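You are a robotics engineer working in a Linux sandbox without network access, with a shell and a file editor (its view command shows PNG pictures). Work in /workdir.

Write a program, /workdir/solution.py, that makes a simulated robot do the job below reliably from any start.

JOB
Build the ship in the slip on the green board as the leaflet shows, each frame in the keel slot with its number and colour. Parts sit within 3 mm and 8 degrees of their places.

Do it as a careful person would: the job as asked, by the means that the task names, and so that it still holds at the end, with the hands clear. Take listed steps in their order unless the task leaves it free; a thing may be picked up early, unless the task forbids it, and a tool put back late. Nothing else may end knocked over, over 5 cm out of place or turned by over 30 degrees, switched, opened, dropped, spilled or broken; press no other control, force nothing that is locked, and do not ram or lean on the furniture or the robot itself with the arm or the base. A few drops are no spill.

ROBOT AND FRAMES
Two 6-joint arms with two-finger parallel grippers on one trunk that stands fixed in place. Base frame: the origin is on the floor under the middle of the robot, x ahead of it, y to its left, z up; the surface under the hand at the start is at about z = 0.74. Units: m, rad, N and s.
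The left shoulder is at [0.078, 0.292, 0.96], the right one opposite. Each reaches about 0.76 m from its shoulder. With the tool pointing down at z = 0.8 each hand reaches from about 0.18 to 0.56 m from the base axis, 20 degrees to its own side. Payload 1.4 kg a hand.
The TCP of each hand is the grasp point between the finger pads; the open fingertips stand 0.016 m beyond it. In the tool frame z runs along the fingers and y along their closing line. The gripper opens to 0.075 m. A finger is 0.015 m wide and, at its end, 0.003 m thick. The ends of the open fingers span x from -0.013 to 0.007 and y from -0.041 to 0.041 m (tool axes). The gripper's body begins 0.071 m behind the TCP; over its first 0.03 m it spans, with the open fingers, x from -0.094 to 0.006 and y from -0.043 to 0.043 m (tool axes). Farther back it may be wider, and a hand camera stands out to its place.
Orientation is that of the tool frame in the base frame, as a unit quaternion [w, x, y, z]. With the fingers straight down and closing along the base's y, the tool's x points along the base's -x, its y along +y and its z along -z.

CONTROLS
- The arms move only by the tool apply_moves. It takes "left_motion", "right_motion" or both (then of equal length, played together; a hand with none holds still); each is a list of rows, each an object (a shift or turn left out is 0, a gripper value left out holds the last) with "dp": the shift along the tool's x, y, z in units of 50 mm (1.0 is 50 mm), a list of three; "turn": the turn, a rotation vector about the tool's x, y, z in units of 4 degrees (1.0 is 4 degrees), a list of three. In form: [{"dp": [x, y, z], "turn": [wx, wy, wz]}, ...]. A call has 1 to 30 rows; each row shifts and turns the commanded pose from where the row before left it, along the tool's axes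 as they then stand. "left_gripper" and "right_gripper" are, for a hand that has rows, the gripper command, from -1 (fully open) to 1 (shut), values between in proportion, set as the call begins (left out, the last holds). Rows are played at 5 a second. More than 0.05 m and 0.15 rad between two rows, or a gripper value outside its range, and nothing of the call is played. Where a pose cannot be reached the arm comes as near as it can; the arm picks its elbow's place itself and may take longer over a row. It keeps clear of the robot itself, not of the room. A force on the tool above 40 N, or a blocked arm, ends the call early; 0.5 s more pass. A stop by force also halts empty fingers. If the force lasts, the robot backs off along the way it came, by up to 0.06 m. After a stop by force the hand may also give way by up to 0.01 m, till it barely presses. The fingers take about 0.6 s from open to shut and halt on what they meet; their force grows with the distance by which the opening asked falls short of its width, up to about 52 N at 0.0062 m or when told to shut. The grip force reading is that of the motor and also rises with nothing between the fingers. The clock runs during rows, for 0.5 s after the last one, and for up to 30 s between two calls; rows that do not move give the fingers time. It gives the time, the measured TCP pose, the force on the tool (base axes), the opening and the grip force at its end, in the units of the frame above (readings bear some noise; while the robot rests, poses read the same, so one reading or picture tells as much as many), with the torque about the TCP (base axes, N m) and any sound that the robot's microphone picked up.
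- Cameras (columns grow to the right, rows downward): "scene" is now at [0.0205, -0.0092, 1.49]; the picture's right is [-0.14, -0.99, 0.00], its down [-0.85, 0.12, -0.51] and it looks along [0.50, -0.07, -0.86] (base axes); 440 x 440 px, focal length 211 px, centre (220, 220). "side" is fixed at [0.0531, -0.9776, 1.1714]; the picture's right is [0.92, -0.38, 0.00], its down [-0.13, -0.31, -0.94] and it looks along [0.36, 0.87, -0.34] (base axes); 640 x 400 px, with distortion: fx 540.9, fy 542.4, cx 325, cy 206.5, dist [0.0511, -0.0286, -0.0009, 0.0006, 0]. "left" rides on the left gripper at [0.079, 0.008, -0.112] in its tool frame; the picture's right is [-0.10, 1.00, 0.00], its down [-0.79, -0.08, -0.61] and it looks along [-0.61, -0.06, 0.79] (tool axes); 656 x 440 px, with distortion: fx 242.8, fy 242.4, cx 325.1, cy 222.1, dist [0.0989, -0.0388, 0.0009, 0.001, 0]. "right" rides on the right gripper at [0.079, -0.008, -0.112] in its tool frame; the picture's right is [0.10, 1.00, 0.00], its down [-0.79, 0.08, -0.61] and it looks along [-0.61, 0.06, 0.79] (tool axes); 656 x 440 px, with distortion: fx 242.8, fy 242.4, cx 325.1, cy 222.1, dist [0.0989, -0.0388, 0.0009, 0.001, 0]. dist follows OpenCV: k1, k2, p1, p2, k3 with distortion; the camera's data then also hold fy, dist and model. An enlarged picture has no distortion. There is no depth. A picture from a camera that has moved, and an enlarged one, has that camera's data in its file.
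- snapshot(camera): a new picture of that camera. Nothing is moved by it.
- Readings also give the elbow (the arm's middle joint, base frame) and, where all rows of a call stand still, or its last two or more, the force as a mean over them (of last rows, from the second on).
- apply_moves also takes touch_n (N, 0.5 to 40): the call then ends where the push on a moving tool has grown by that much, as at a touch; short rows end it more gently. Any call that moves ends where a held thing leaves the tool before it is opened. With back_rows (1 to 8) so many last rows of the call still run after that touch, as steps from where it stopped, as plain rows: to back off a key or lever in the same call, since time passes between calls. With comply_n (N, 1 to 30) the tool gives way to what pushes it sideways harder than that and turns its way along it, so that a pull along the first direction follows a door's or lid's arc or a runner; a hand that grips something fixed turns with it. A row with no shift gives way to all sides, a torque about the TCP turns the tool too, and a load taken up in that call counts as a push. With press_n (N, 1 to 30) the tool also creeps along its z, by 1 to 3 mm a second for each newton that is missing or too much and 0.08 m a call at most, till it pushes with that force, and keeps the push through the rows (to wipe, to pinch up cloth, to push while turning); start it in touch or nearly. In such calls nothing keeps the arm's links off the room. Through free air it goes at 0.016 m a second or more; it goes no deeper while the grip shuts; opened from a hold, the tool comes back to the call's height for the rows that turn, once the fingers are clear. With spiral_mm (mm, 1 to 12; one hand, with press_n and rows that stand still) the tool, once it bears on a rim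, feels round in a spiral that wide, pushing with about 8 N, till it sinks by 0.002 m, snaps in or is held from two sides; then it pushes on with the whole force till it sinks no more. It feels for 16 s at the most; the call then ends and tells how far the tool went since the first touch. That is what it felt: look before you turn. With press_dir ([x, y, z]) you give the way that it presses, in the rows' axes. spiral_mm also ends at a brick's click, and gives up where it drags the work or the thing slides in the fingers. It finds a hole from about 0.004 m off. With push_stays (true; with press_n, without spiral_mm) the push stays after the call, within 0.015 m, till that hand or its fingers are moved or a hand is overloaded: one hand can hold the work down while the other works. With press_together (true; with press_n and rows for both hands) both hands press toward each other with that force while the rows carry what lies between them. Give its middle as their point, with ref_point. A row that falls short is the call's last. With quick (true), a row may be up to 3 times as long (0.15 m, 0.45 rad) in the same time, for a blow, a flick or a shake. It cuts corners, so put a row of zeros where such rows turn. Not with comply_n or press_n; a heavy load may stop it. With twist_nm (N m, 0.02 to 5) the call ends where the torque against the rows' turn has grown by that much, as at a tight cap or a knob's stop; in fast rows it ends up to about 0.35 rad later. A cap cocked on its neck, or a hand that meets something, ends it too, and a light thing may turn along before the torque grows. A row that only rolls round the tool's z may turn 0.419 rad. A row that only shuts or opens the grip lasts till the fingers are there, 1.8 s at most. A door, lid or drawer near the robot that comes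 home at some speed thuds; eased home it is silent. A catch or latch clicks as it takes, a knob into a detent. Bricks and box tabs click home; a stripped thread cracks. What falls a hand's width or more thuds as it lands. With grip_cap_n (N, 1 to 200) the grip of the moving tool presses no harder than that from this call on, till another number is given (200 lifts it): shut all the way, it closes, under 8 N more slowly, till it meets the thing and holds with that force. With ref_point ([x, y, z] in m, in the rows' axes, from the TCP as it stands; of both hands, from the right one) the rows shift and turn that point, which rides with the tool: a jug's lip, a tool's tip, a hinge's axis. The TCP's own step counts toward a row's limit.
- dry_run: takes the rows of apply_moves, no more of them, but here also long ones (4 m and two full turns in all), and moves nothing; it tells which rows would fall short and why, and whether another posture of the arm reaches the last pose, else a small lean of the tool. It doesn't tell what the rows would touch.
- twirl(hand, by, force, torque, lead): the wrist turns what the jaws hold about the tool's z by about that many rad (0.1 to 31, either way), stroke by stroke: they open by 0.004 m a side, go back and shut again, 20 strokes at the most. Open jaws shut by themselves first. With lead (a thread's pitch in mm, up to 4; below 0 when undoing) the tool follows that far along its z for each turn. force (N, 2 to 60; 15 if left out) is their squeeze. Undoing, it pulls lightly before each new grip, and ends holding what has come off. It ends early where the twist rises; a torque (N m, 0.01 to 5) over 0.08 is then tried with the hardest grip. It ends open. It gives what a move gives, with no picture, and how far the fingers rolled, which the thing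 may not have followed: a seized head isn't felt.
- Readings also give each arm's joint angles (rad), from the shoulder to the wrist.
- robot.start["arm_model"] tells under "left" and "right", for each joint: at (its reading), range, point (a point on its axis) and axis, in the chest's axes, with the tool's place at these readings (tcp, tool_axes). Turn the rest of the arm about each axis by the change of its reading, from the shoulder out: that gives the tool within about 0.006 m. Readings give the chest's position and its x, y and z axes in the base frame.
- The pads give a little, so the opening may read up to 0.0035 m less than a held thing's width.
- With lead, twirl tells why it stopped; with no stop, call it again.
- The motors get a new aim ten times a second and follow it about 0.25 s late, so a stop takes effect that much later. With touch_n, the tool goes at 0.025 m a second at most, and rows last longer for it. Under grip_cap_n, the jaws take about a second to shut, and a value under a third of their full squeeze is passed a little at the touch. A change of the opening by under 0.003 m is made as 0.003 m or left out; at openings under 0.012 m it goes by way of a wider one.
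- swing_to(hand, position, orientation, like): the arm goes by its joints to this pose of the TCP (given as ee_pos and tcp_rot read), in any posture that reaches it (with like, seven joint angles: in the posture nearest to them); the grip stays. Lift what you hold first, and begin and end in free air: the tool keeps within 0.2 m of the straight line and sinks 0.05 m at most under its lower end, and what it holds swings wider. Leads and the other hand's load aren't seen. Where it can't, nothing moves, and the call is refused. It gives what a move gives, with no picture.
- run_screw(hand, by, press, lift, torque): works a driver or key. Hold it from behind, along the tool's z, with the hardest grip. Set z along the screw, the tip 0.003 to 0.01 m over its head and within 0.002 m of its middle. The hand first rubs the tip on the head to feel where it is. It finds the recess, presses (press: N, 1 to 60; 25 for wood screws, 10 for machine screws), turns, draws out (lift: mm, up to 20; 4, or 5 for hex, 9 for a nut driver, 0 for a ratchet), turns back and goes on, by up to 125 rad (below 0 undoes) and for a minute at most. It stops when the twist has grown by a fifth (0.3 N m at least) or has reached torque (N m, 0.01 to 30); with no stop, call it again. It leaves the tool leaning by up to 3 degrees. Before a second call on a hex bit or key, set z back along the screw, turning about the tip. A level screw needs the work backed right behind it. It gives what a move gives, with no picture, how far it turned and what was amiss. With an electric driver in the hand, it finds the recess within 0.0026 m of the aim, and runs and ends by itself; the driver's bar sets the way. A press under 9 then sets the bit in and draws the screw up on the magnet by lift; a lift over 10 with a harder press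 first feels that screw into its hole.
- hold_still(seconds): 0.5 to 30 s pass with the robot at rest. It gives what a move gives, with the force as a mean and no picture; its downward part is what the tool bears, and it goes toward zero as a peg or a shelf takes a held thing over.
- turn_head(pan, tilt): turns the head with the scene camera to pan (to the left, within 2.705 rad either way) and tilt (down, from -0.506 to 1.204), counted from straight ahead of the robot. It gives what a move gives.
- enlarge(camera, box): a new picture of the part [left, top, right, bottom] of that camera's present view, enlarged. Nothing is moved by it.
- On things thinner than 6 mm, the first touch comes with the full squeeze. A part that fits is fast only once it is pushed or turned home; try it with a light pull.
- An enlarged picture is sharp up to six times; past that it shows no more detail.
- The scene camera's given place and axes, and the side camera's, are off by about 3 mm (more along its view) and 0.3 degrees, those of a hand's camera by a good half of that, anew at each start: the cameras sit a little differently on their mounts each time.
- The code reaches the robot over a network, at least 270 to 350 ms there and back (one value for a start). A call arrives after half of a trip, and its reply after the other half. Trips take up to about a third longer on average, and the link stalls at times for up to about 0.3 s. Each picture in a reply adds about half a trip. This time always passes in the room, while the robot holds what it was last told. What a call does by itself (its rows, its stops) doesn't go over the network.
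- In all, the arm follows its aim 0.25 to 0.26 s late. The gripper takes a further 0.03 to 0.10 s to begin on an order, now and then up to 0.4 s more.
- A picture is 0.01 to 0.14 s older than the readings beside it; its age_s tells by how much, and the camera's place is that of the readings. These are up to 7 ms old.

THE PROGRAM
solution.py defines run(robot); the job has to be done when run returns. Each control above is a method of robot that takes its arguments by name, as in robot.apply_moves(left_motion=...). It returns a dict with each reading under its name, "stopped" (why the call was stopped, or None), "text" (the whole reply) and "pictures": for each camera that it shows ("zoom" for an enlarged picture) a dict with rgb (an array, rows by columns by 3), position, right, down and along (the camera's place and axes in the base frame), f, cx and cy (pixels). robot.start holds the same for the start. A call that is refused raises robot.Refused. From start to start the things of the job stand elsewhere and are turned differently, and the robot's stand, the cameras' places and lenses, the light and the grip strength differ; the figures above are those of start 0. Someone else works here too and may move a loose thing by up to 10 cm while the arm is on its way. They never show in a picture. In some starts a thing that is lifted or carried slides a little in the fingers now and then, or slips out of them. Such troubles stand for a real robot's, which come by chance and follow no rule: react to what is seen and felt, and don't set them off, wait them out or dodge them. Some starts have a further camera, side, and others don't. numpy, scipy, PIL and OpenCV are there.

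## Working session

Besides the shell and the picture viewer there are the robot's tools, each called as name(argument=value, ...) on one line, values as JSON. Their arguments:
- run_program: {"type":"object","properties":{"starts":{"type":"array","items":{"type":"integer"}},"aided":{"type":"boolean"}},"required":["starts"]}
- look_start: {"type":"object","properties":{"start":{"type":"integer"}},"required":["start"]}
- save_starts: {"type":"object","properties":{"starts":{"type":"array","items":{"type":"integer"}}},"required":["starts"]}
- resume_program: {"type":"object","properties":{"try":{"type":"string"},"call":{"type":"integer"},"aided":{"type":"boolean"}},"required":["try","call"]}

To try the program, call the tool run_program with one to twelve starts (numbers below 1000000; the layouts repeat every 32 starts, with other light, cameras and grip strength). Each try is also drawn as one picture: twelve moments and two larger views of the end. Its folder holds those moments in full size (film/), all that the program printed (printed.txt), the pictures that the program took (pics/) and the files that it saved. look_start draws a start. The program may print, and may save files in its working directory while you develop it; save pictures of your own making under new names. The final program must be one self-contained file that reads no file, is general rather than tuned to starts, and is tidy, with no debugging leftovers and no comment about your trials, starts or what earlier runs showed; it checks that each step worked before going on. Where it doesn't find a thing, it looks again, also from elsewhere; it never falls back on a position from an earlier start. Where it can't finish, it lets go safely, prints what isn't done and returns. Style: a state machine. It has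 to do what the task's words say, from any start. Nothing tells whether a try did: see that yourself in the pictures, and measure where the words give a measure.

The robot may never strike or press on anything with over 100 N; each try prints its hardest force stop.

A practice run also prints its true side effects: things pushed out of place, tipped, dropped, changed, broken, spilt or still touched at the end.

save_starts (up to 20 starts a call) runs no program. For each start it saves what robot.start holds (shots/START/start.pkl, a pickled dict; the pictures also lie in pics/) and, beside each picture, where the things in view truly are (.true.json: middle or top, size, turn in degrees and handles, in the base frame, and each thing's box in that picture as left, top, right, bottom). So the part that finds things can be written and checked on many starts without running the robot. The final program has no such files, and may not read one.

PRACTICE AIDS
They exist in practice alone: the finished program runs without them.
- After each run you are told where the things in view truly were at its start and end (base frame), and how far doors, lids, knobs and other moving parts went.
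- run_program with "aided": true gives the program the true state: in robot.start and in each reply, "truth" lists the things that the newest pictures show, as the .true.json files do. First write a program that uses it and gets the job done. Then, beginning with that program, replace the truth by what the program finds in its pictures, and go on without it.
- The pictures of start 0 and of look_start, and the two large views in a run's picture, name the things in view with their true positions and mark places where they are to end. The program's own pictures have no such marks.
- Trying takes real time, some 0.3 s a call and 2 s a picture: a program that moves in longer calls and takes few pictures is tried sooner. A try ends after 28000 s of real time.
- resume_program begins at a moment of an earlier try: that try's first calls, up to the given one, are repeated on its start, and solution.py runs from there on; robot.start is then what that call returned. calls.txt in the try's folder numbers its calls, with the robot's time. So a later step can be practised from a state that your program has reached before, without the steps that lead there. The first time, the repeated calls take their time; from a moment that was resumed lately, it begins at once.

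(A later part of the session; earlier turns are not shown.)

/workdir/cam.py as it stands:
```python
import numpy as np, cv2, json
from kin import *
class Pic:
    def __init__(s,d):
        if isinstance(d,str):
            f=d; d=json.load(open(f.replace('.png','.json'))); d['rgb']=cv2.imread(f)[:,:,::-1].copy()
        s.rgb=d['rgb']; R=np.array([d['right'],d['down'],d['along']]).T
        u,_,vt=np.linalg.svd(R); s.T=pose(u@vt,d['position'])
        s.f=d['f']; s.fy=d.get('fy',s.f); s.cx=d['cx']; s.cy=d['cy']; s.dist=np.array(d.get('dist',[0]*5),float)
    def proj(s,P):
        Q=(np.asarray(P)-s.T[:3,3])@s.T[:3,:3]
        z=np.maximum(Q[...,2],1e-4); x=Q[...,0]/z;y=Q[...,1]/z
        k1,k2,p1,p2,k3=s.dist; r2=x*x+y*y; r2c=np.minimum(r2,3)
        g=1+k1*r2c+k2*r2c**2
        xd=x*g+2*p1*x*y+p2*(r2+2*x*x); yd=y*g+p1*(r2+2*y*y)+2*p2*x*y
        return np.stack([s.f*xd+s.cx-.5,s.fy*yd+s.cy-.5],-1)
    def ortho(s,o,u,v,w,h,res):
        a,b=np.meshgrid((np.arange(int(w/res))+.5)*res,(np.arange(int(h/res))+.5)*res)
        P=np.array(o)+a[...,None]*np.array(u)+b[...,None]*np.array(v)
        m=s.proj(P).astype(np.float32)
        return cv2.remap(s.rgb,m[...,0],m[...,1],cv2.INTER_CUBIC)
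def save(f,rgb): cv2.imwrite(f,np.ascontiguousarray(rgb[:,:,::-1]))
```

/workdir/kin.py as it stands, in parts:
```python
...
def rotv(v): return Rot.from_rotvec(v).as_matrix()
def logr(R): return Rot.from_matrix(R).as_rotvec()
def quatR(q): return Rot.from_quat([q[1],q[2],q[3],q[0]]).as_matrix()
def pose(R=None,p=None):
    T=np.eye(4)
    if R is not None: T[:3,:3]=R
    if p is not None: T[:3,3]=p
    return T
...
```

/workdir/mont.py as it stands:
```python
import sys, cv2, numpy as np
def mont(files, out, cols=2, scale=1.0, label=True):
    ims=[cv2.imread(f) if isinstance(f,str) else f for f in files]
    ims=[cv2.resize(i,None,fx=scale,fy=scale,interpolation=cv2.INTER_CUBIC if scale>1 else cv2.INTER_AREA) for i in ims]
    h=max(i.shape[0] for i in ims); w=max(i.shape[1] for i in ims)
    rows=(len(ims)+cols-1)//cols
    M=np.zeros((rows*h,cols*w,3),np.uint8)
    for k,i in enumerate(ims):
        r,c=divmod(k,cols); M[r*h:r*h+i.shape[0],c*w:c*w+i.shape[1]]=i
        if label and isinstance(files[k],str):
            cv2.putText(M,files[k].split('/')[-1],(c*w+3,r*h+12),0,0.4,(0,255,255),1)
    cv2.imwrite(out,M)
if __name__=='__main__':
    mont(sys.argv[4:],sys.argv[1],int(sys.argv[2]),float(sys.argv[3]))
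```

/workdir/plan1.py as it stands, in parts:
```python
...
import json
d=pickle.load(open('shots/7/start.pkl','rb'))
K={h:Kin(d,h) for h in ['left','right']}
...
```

View /workdir/v/a.png

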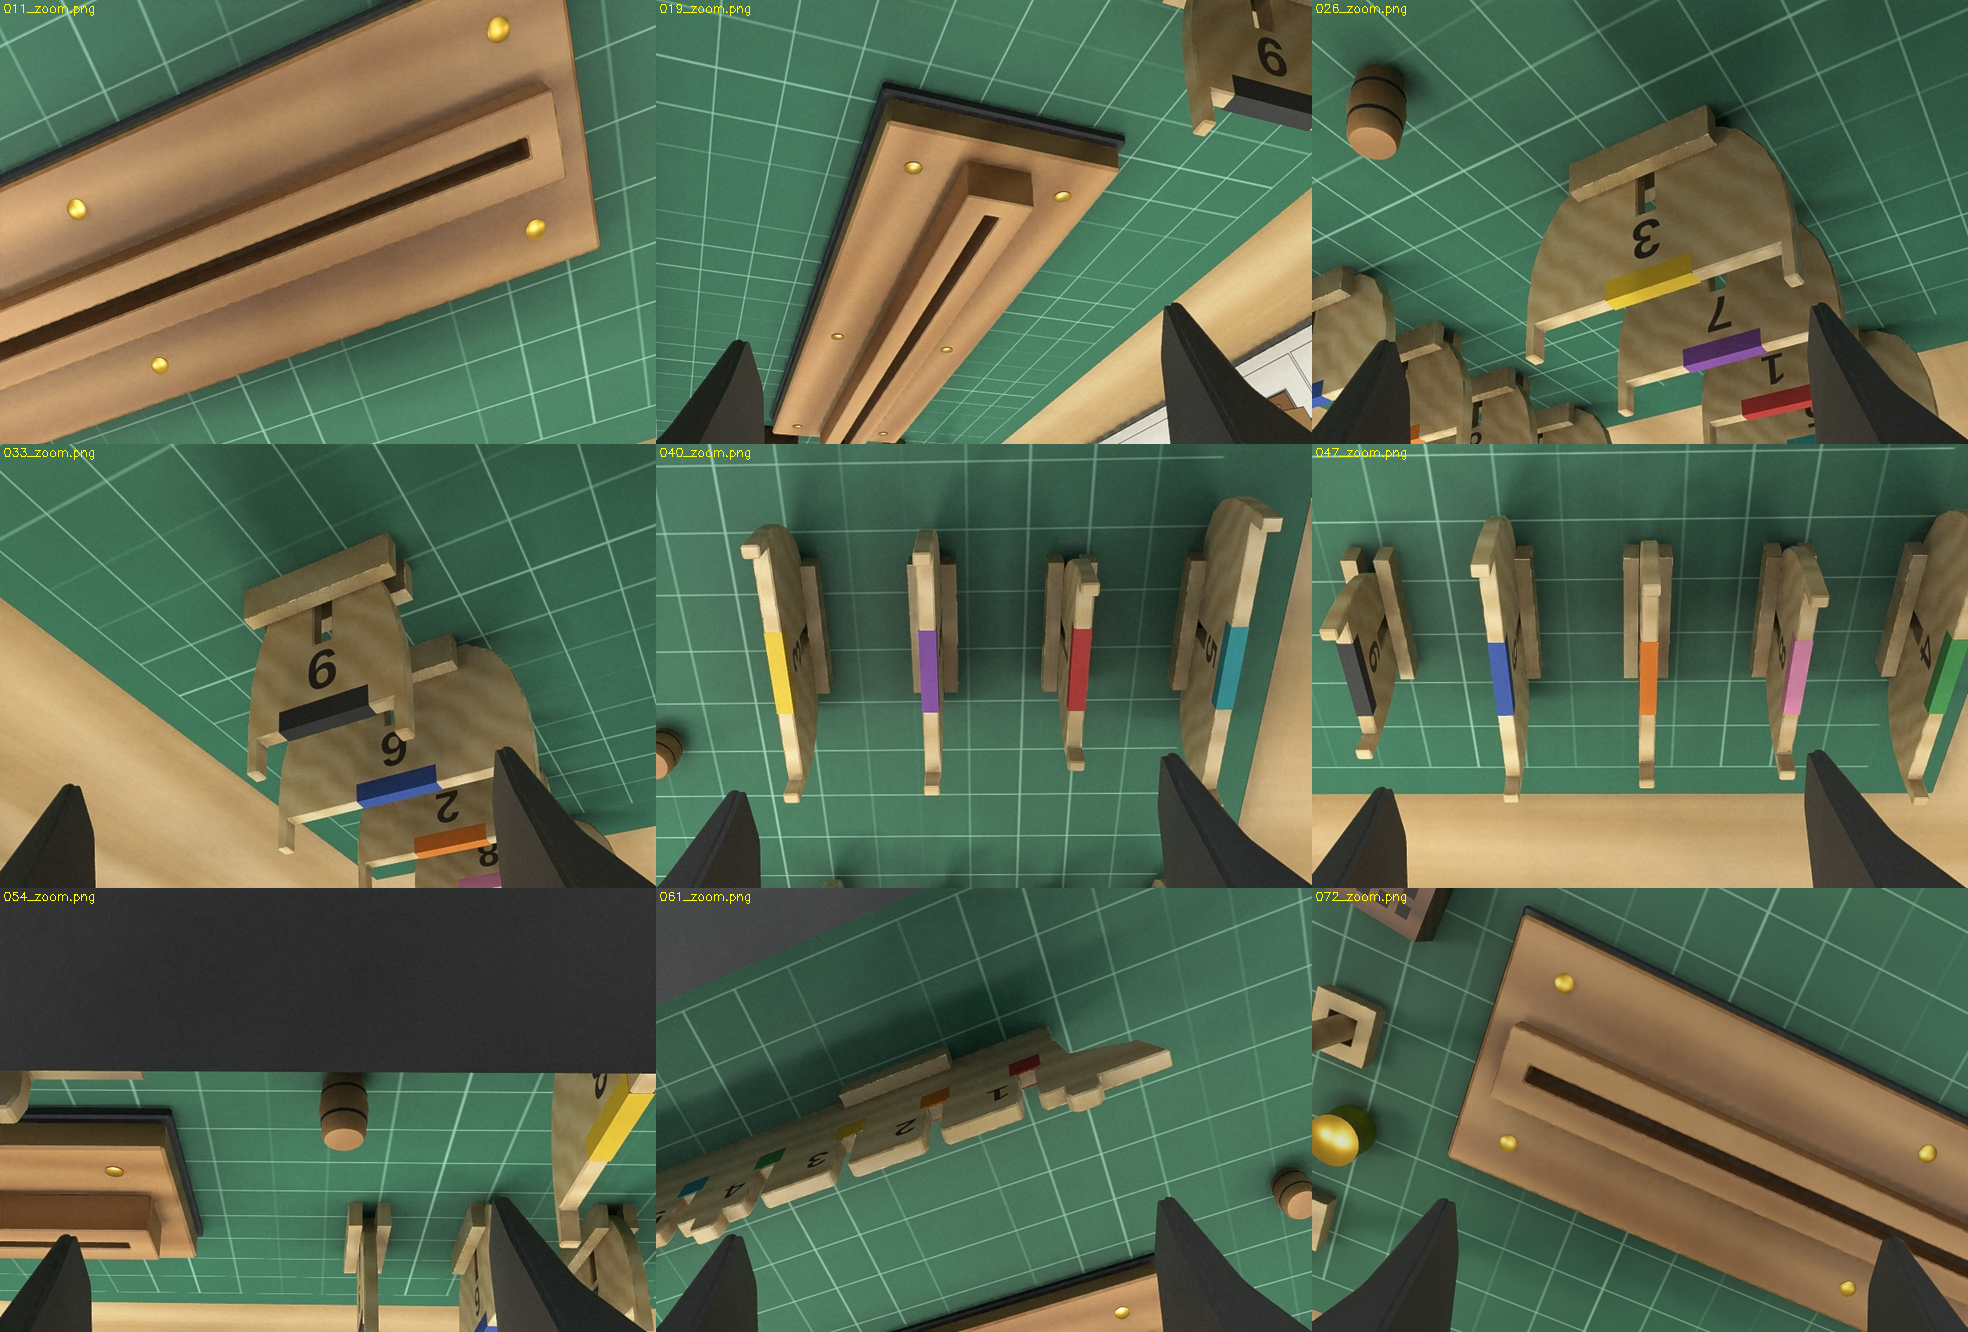

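View /workdir/v/b.png

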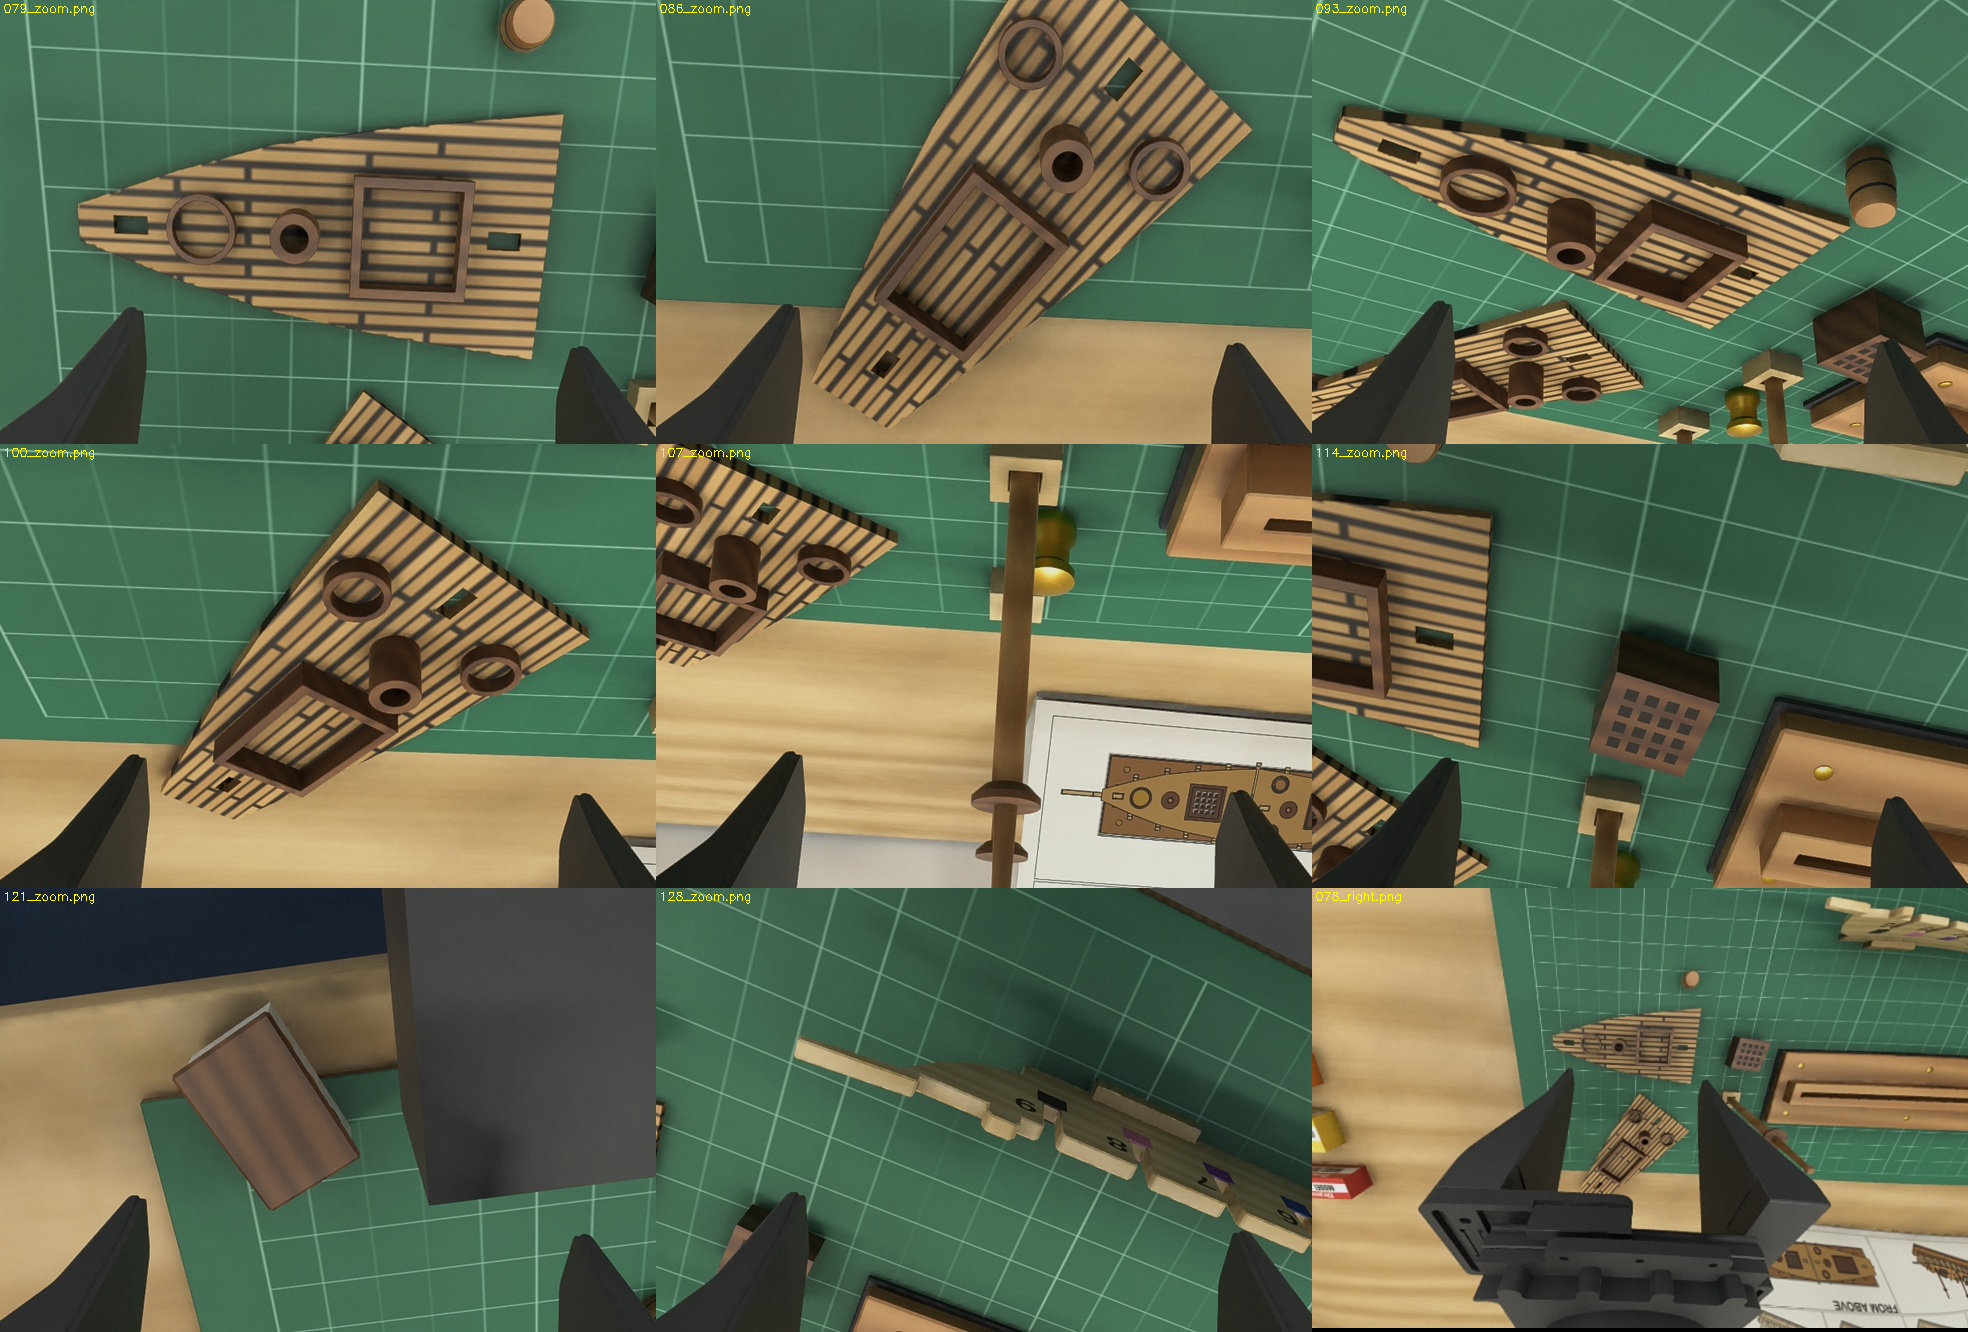

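```bash
cd /workdir; cat > m1.py <<'E'
# quick grid-based camera localisation for measuring
from cam import *
import glob,sys
from scipy.optimize import least_squares
def ridge(p):
    g=cv2.GaussianBlur(p.rgb.astype(np.float32),(0,0),0.8)
    l=np.log(g[...,1]+g[...,0]+10); r=l-cv2.medianBlur(cv2.GaussianBlur(l,(0,0),1.5),5)*0-cv2.GaussianBlur(l,(0,0),3)
    b=cv2.GaussianBlur(g,(0,0),1.0)
    green=((b[...,1]>1.12*b[...,0])&(b[...,1]>1.05*b[...,2])).astype(np.uint8)
    return np.where(cv2.erode(green,np.ones((7,7)))>0,r,0).astype(np.float32),green
def gridpts(O):
    P=[];D=[];I=[]
    for i,x in enumerate(np.arange(-0.19,0.111,0.02)):
        for y in np.arange(-0.395,0.4,0.01): P.append([x,y,0]);D.append([0,1,0]);I.append(i)
    for i,y in enumerate(np.arange(-0.4,0.401,0.02)):
        for x in np.arange(-0.185,0.11,0.01): P.append([x,y,0]);D.append([1,0,0]);I.append(100+i)
    return np.array(P)+O,np.array(D,float),np.array(I)
def samp(im,uv): 
    return cv2.remap(im,uv[...,0].astype(np.float32),uv[...,1].astype(np.float32),cv2.INTER_LINEAR)
def move(p,T0,x): p.T=T0@pose(rotv(x[3:]),x[:3])
def refine(p,O,R=4):
    r,_=ridge(p); P,D,I=gridpts(O)
    for R in (R,R,2,2):
        uv=p.proj(P); t=p.proj(P+D*1e-3)-uv; t/=np.linalg.norm(t,axis=1)[:,None]+1e-9; n=np.c_[-t[:,1],t[:,0]]
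        k=np.arange(-R-1,R+2)
        pr=sum(samp(r,uv[:,None]+n[:,None]*k[None,:,None]+t[:,None]*a) for a in (-3,-1.5,0,1.5,3))/5
        j=pr[:,1:-1].argmax(1)+1; i=np.arange(len(j)); a,b,c=pr[i,j-1],pr[i,j],pr[i,j+1]
        ok=(b>0.03)&(b>a)&(b>c)&(a!=0)&(c!=0); d=k[j]+0.5*(a-c)/np.minimum(a-2*b+c,-1e-6)
        q=(uv+n*d[:,None])[ok];T0=p.T.copy()
        def f(x): move(p,T0,x); return np.r_[((p.proj(P[ok])-q)*n[ok]).sum(1),x*10]
        s=least_squares(f,np.zeros(6),loss='cauchy',f_scale=0.5,x_scale=[.001]*3+[.005]*3); e=f(s.x)[:-6]
    return ok.sum(),np.median(np.abs(e)),I[ok],e
def coarse(p,O,rng):
    r,g=ridge(p); T0=p.T.copy()
    X,Y=np.meshgrid(np.arange(-0.26,0.18,0.008),np.arange(-0.48,0.48,0.008)); X=X.ravel();Y=Y.ravel()
    mat=(abs(X+0.04)<0.165)&(abs(Y)<0.43); slip=(abs(X)<0.04)&(abs(Y)<0.15)
    Q=np.c_[X,Y,slip*0.012]+O; w=np.where(mat&~slip,1.,-2.)
    uv=p.proj(Q); v=(uv[:,0]>-30)&(uv[:,0]<690)&(uv[:,1]>-30)&(uv[:,1]<470); Q=Q[v];w=w[v]
    P,D,I=gridpts(O); uv=p.proj(P); P=P[(uv[:,0]>0)&(uv[:,0]<656)&(uv[:,1]>0)&(uv[:,1]<440)&(np.linalg.norm(P-p.T[:3,3],axis=1)<0.35)]
    gs=cv2.GaussianBlur(g.astype(np.float32)-.3,(0,0),2); gs[p.rgb.max(2)<60]=0
    best=[]
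    for rep in range(6):
        mu=np.zeros(6); C=np.diag(np.array([.008]*3+[.04]*3)**2)
        for it,sg in enumerate([3,3,3,2,2,2,1.5,1.5,1,1,1,1]):
            rs=cv2.GaussianBlur(np.clip(r,-.03,.08),(0,0),sg)*sg
            xs=rng.multivariate_normal(mu,C,200); sc=[]
            for x in xs:
                move(p,T0,x); sc.append((samp(gs,p.proj(Q)[None])*w).sum()/len(w)+(it>2)*15*samp(rs,p.proj(P)[None]).mean())
            e=xs[np.argsort(sc)[-25:]]; mu=e.mean(0); C=np.cov(e.T)*1.3
        best.append((max(sc),mu))
    move(p,T0,max(best,key=lambda b:b[0])[1])
if __name__=='__main__':
    O=np.array([0.37,-0.086,0.745]); rng=np.random.default_rng(0); out={}
    fs=sorted(glob.glob('runs/006_start7/pics/*.png'))[4:]
    for a,b in zip(fs[::2],fs[1::2]):
        p=Pic(a); T0=p.T.copy(); coarse(p,O,rng); n,e,_,_=refine(p,O,3)
        z=Pic(b); z.T=p.T.copy(); n2,e2,_,_=refine(z,O,4)
        print(b[-12:],n,round(e,2),n2,round(e2,2),np.round((z.T[:3,3]-T0[:3,3])*1e3,1),np.round(np.degrees(logr(z.T[:3,:3]@T0[:3,:3].T)),2),np.round((z.T[:3,3]-p.T[:3,3])*1e3,1),flush=True)
        out[b]=z.T; out[a]=z.T
    pickle.dump(out,open('loc006.pkl','wb'))
E
time python3 m1.py
```

```text
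011_zoom.png 624 0.08 129 0.12 [-5.5 -7.1 -3.5] [-1.3  -0.65  4.8 ] [-0.5 -0.1 -0.4]
019_zoom.png 519 0.1 392 0.12 [-11.1  -2.9   0.4] [-1.92  1.04  3.54] [-0.2 -0.4  0.2]
026_zoom.png 373 0.07 218 0.04 [ 4.5 -5.3  1.8] [-2.82 -2.37  4.35] [-0.   0.1 -0.1]
033_zoom.png 329 0.06 174 0.14 [ 5.1 -4.6  2. ] [-2.63 -2.37  4.17] [ 0.3 -0.   0.7]
040_zoom.png 684 0.16 272 0.06 [-3.8 -7.1 -2.7] [-0.92 -1.68  4.61] [-0.2 -0.1 -0.1]
047_zoom.png 440 0.15 198 0.19 [-2.5 -6.8 -0.8] [-1.71 -1.21  4.41] [ 0.7 -0.1  0.4]
054_zoom.png 167 0.37 216 0.1 [-4.3 11.5  1.6] [-3.68 -0.16  3.64] [ 2.9 -1.8  2.4]
061_zoom.png 956 0.08 290 0.07 [-7.5 -8.9 -2.1] [-1.07 -0.55  4.62] [ 0.4 -0.6  0.6]
072_zoom.png 800 0.06 167 0.06 [10.4  1.6  1.7] [-2.92  2.88 -2.28] [ 0.5 -0.2  0.2]
079_zoom.png 580 0.13 162 0.14 [14.3  4.5  3.1] [-0.35  3.81 -2.42] [1.4 0.1 0.5]
086_zoom.png 283 0.12 93 0.32 [14.5  6.   4.1] [ 0.    4.96 -2.69] [2.9 1.3 1.6]
093_zoom.png 522 0.09 288 0.08 [-10.5  14.3  -2.5] [ 3.97  3.58 -2.16] [-0.1 -0.1  0.3]
100_zoom.png 241 0.14 125 0.17 [9.5 7.2 0.5] [ 2.2   4.27 -2.54] [0.2 0.1 1.1]
107_zoom.png 250 0.11 105 0.15 [ 9.1 -0.9 -3.2] [ 0.82  3.98 -1.85] [ 0.6 -1.2  0.3]
114_zoom.png 710 0.09 163 0.06 [8.6 2.3 1.1] [-0.59  3.96 -2.43] [-0.  -0.1  0.2]
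121_zoom.png 425 0.13 86 0.1 [-4.9 10.3  0.2] [ 2.17  2.59 -2.57] [-0.4  2.2 -0.1]
128_zoom.png 956 0.09 278 0.07 [ 9.7 -0.6  0.9] [-2.81  2.54 -2.5 ] [-0.7 -0.7 -0.5]
real	0m42.964s
user	0m42.763s
sys	0m0.244s
```

```bash
cd /workdir; cat > m2.py <<'E'
from m1 import *
from scipy.sparse import lil_matrix
np.set_printoptions(precision=2,suppress=True,linewidth=200)
O=np.array([0.37,-0.086,0.745]); L=pickle.load(open('loc006.pkl','rb'))
fs=sorted(L); obs=[]
P,D,I=gridpts(O); ids=sorted(set(I)); idx=np.array([ids.index(i) for i in I]); Nn=np.where(I[:,None]<100,[1,0,0],[0,1,0])
pics=[]
for m,f in enumerate(fs):
    p=Pic(f); p.T=L[f].copy(); pics.append(p); r,_=ridge(p); R=2 if 'zoom' not in f else 3
    uv=p.proj(P); t=p.proj(P+D*1e-3)-uv; t/=np.linalg.norm(t,axis=1)[:,None]+1e-9; n=np.c_[-t[:,1],t[:,0]]
    k=np.arange(-R-1,R+2)
    pr=sum(samp(r,uv[:,None]+n[:,None]*k[None,:,None]+t[:,None]*a) for a in (-3,-1.5,0,1.5,3))/5
    j=pr[:,1:-1].argmax(1)+1; i=np.arange(len(j)); a,b,c=pr[i,j-1],pr[i,j],pr[i,j+1]
    ok=(b>0.03)&(b>a)&(b>c)&(a!=0)&(c!=0); d=k[j]+0.5*(a-c)/np.minimum(a-2*b+c,-1e-6)
    obs.append((np.where(ok)[0],(uv+n*d[:,None])[ok],n[ok],b[ok]))
nv=len(fs)//2
def res(x):
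    off=x[6*nv:]; out=[]
    for m,(p,(i,q,n,b)) in enumerate(zip(pics,obs)):
        move(p,L[fs[m]],x[6*(m//2):6*(m//2)+6]*1e-3)
        out.append(((p.proj(P[i]+Nn[i]*off[idx[i]][:,None]*1e-3)-q)*n).sum(1))
    return np.r_[np.concatenate(out),off*0.5]
s=least_squares(res,np.zeros(6*nv+len(ids)),loss='cauchy',f_scale=0.3,max_nfev=30); e=res(s.x)
print(np.median(abs(e))); print(s.x[6*nv:][:16]); print(s.x[6*nv:][16:])
st=np.zeros(len(ids));cn=np.zeros(len(ids))+1e-9
for (i,q,n,b),f in zip(obs,fs):
    if 'zoom' in f: np.add.at(st,idx[i],b); np.add.at(cn,idx[i],1)
print((st/cn)[:16],(st/cn)[16:])
pickle.dump({f:p.T for f,p in zip(fs,pics)},open('loc006b.pkl','wb'))
import ast,re
d=pickle.load(open('shots/7/start.pkl','rb')); K={h:Kin(d,h) for h in ['left','right']}
rows=[l for l in open('runs/006_start7/printed.txt') if not l.startswith('ref')]
for l,f,p in zip(rows,fs[::2],pics[::2]):
    h=l.split()[0]; v=[ast.literal_eval(x) for x in re.findall(r'\[.*?\]',l)]
    q=np.array(v[3])[[0,1,3,4,5,6]]; Tr=pose(quatR(v[2]),v[1]); M=np.linalg.inv(Tr)@Pic(f).T
    Tt=p.T@np.linalg.inv(M); qt,e=K[h].ik(Tt,q); F=K[h].fk(q)
    print(h,q,np.degrees(qt-q),(Tt[:3,3]-Tr[:3,3])*1e3,(F[:3,3]-Tr[:3,3])*1e3,M[:3,3]*1e3)
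E
time python3 m2.py
```

```text
0.08246276831378452
[-0.09 -0.09 -0.08 -0.08 -0.06 -0.06 -0.04 -0.03 -0.03 -0.03 -0.02 -0.    0.01  0.02  0.03  0.37]
[-0.    0.17  0.35 -0.33 -0.15  0.02  0.18  0.34 -0.96 -0.18 -0.03  0.13  0.29  0.47 -0.21 -0.04  0.11  0.24  0.37 -0.33 -0.33 -0.21 -0.06  0.1   0.13 -0.37 -0.21 -0.07  0.08  0.23 -0.43 -0.29 -0.13
  0.02  0.2   0.35 -0.31 -0.15  0.01  0.15  0.29]
[0.22 0.21 0.21 0.21 0.19 0.21 0.2  0.2  0.2  0.21 0.22 0.21 0.19 0.17 0.16 0.14] [0.25 0.16 0.06 0.06 0.15 0.24 0.18 0.1  0.   0.11 0.19 0.2  0.12 0.04 0.08 0.16 0.23 0.15 0.07 0.05 0.12 0.21 0.2  0.1  0.11 0.1  0.2  0.24 0.17 0.08 0.06 0.15 0.26 0.22 0.1  0.08 0.12 0.21 0.2
 0.12 0.05]
left [0.75 0.95 0.69 1.47 1.59 0.41] [-0.12 -2.86  5.57 -4.09 -0.37  4.69] [-1.44 -3.15 -1.59] [-0.07  0.13  0.27] [  78.46    8.34 -112.42]
left [ 0.43  0.    2.29  0.43  1.19 -0.71] [-0.02 -1.64  1.2  -1.01 -0.46  4.48] [-4.55 -2.06  3.95] [-0.01 -0.08  0.25] [  79.7     8.73 -112.09]
left [0.93 0.22 2.14 1.02 2.08 2.01] [ 0.35 -1.42  1.56 -1.18 -0.95  2.89] [-1.23 -2.93 -0.36] [ 0.14 -0.23  0.1 ] [  78.77    7.53 -111.38]
left [0.71 0.62 1.54 1.1  2.12 1.79] [ 0.1  -1.51  2.37 -1.88 -0.76  4.87] [-0.66 -2.31 -0.27] [-0.01 -0.2   0.08] [  78.38    7.36 -111.59]
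left [ 0.26 -0.03  2.13  1.09  1.56  0.26] [-0.47 -1.87  1.48 -1.54 -0.55  4.01] [ 0.07 -2.91 -0.03] [-0.09  0.1   0.21] [  78.25    8.13 -112.34]
left [0.25 0.25 1.8  0.96 1.6  0.25] [-0.38 -1.69  1.77 -1.8  -0.73  4.19] [-0.31 -2.69  1.47] [-0.13  0.46  0.06] [  78.39    8.44 -112.25]
left [ 0.96 -0.07  2.5   0.35  2.02  0.88] [-2.7  -5.98  4.94 -1.45 -1.4   1.88] [-3.62 16.51  2.06] [-0.63  0.21 -0.26] [  78.57    8.34 -111.85]
left [0.95 0.35 1.67 1.16 1.54 0.6 ] [ 0.55 -1.33  1.8  -1.93 -0.19  5.14] [-4.15 -5.51 -1.04] [ 0.2  -0.03 -0.18] [  78.14    8.73 -111.89]
right [0.42 0.55 1.44 1.28 1.57 0.07] [-0.9   4.2  -4.84  4.34  1.35  1.55] [ 4.79 -6.73 -2.42] [-0.13 -0.14  0.32] [  79.12   -8.05 -111.92]
right [-0.24  0.48  1.66  1.21  1.62 -0.23] [ 0.27  4.26 -5.15  4.31  0.42  3.  ] [ 5.13  1.61 -0.24] [ 0.04  0.39 -0.19] [  78.75   -7.84 -111.78]
right [-0.21  0.63  1.38  1.09  1.56 -0.21] [ 0.35  5.12 -7.14  6.02  0.76  2.99] [ 3.19  1.76 -3.06] [-0.1  -0.05 -0.12] [  78.65   -8.34 -111.93]
right [-0.9  -0.12  2.46  0.69  1.02 -1.4 ] [0.32 0.52 0.58 2.71 0.45 2.94] [-11.2   14.3   -4.39] [ 0.15 -0.24  0.33] [  79.26   -8.04 -111.9 ]
right [-0.33  0.01  2.39  0.19  1.4  -0.28] [ 1.09  4.85 -4.27  3.43  1.17  3.72] [ 5.58  3.81 -9.14] [ 0.28 -0.19  0.06] [  79.11   -8.67 -111.78]
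right [ 0.18 -0.58  2.8   0.1   1.7   0.13] [-1.93  7.34 -2.35 -1.16 -0.81  0.95] [  7.3   -4.26 -12.36] [0.29 0.23 0.17] [  78.88   -8.07 -111.85]
right [ 0.12 -0.22  2.48  0.57  1.56 -0.05] [-0.67  5.34 -3.06  1.58  0.55  1.61] [ 3.59 -2.88 -6.45] [-0.03 -0.3  -0.1 ] [  78.79   -8.35 -112.02]
right [-0.86 -0.12  2.29  1.    1.6  -0.69] [-0.56  0.88  0.78  2.03  0.17  1.86] [-10.5   10.49  -3.16] [ 0.05 -0.31 -0.1 ] [  78.71   -7.89 -111.83]
right [ 0.51 -0.08  2.17  1.1   1.56  0.16] [-2.11  4.02 -2.13  1.79  1.31  0.53] [ 5.87 -8.79 -3.04] [-0.07 -0.27  0.29] [  78.95   -8.35 -112.02]
real	0m14.810s
user	0m21.079s
sys	0m0.228s
```

```bash
cd /workdir; cat > m3.py <<'E'
from m1 import *
from mont import mont
O=np.array([0.37,-0.086,0.745]); L=pickle.load(open('loc006b.pkl','rb'))
def P(n):
    f=[k for k in L if k.split('/')[-1].startswith('%03d'%n)][0]; p=Pic(f); p.T=L[f].copy(); p.T[:3,3]-=O; return p
def ov(p,plane,c,a0,a1,b0,b1,res=0.15,T=np.eye(4)):
    """plane 'z': horizontal axis y (a0->a1), vertical x ; plane 'x': horiz y, vert z; plane 'y': horiz x, vert z. mm"""
    ia,ib,ic={'z':(1,0,2),'x':(1,2,0),'y':(0,2,1)}[plane]
    o=np.zeros(3);o[ia]=a0;o[ib]=b0;o[ic]=c;u=np.zeros(3);v=np.zeros(3);u[ia]=np.sign(a1-a0);v[ib]=np.sign(b1-b0)
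    im=p.ortho(T[:3,:3]@o*1e-3+T[:3,3],T[:3,:3]@u,T[:3,:3]@v,abs(a1-a0)*1e-3,abs(b1-b0)*1e-3,res*1e-3)
    im=(255*(im/255.)**0.7).astype(np.uint8)[:,:,::-1].copy()
    for a in range(int(np.ceil(min(a0,a1)/5))*5,int(max(a0,a1))+1,5):
        x=int(round(abs(a-a0)/res-.5))
        for b in range(int(np.ceil(min(b0,b1)/5))*5,int(max(b0,b1))+1,5):
            y=int(round(abs(b-b0)/res-.5)); cv2.circle(im,(x,y),1,(255,0,255) if a%10 or b%10 else (255,0,0),-1)
        if a%10==0: cv2.putText(im,str(a),(x-10,11),0,0.4,(0,255,255),1)
    for b in range(int(np.ceil(min(b0,b1)/10))*10,int(max(b0,b1))+1,10): cv2.putText(im,str(b),(0,int(abs(b-b0)/res)+4),0,0.4,(0,255,255),1)
    return im
if __name__=='__main__':
    mont([ov(P(26),'y',260.5,-145,-55,62,-3,.14),ov(P(33),'y',214.5,-5,85,62,-3,.14),ov(P(11),'z',26,160,70,30,-35,.14),ov(P(19),'y',143,-45,45,45,-20,.14),ov(P(19),'y',150,-45,45,45,-20,.14),ov(P(11),'z',12,160,70,45,-20,.14),
     ov(P(61),'x',-142.5,175,85,75,10,.14),ov(P(128),'x',-142.5,-100,-190,82,17,.14),ov(P(61),'x',-142.5,90,0,70,5,.14)],'v/a.png',3)
E
python3 m3.py
```

```text
(no output)
```

View /workdir/v/a.png

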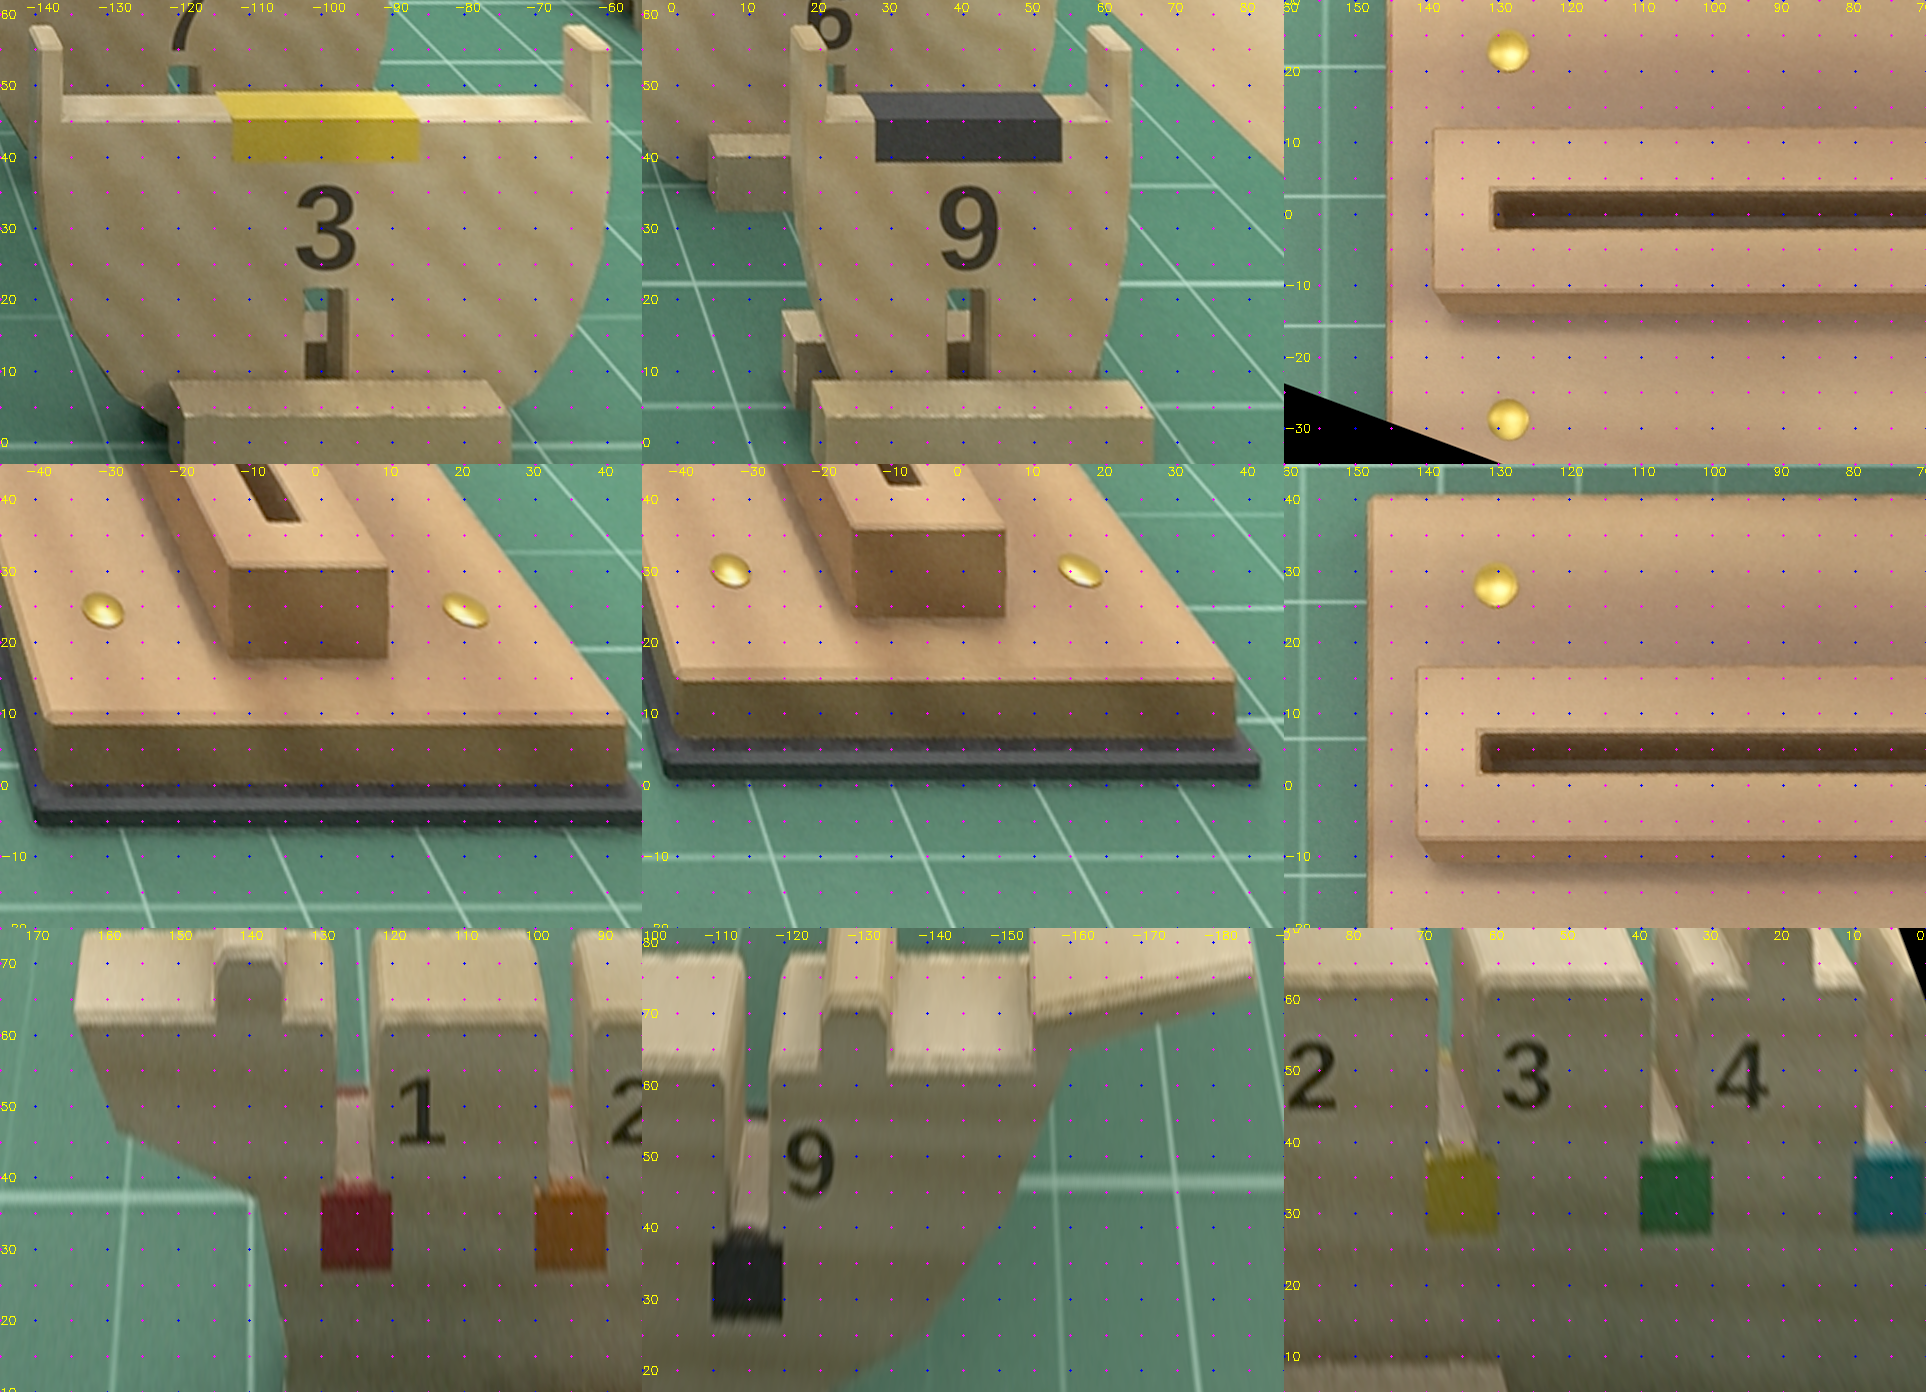

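```bash
cd /workdir; python3 - <<'E'
from m3 import *
Ta=pose(rotv([0,0,np.radians(144+90)]),np.array([0.469,-0.395,0.745])-O); Tf=pose(None,np.array([0.33,-0.398,0.745])-O)
mont([ov(P(79),'z',4,80,-80,43,-43,.17,Tf),ov(P(86),'z',4,80,-80,43,-43,.17,Ta),ov(P(79),'z',11,80,-80,28,-28,.17,Tf),ov(P(86),'z',11,80,-80,28,-28,.17,Ta),ov(P(93),'x',0,80,-80,45,-25,.17,Tf),ov(P(100),'y',-41,-40,40,40,-20,.17,Ta)],'v/a.png',2)
E
```

```text
(no output)
```

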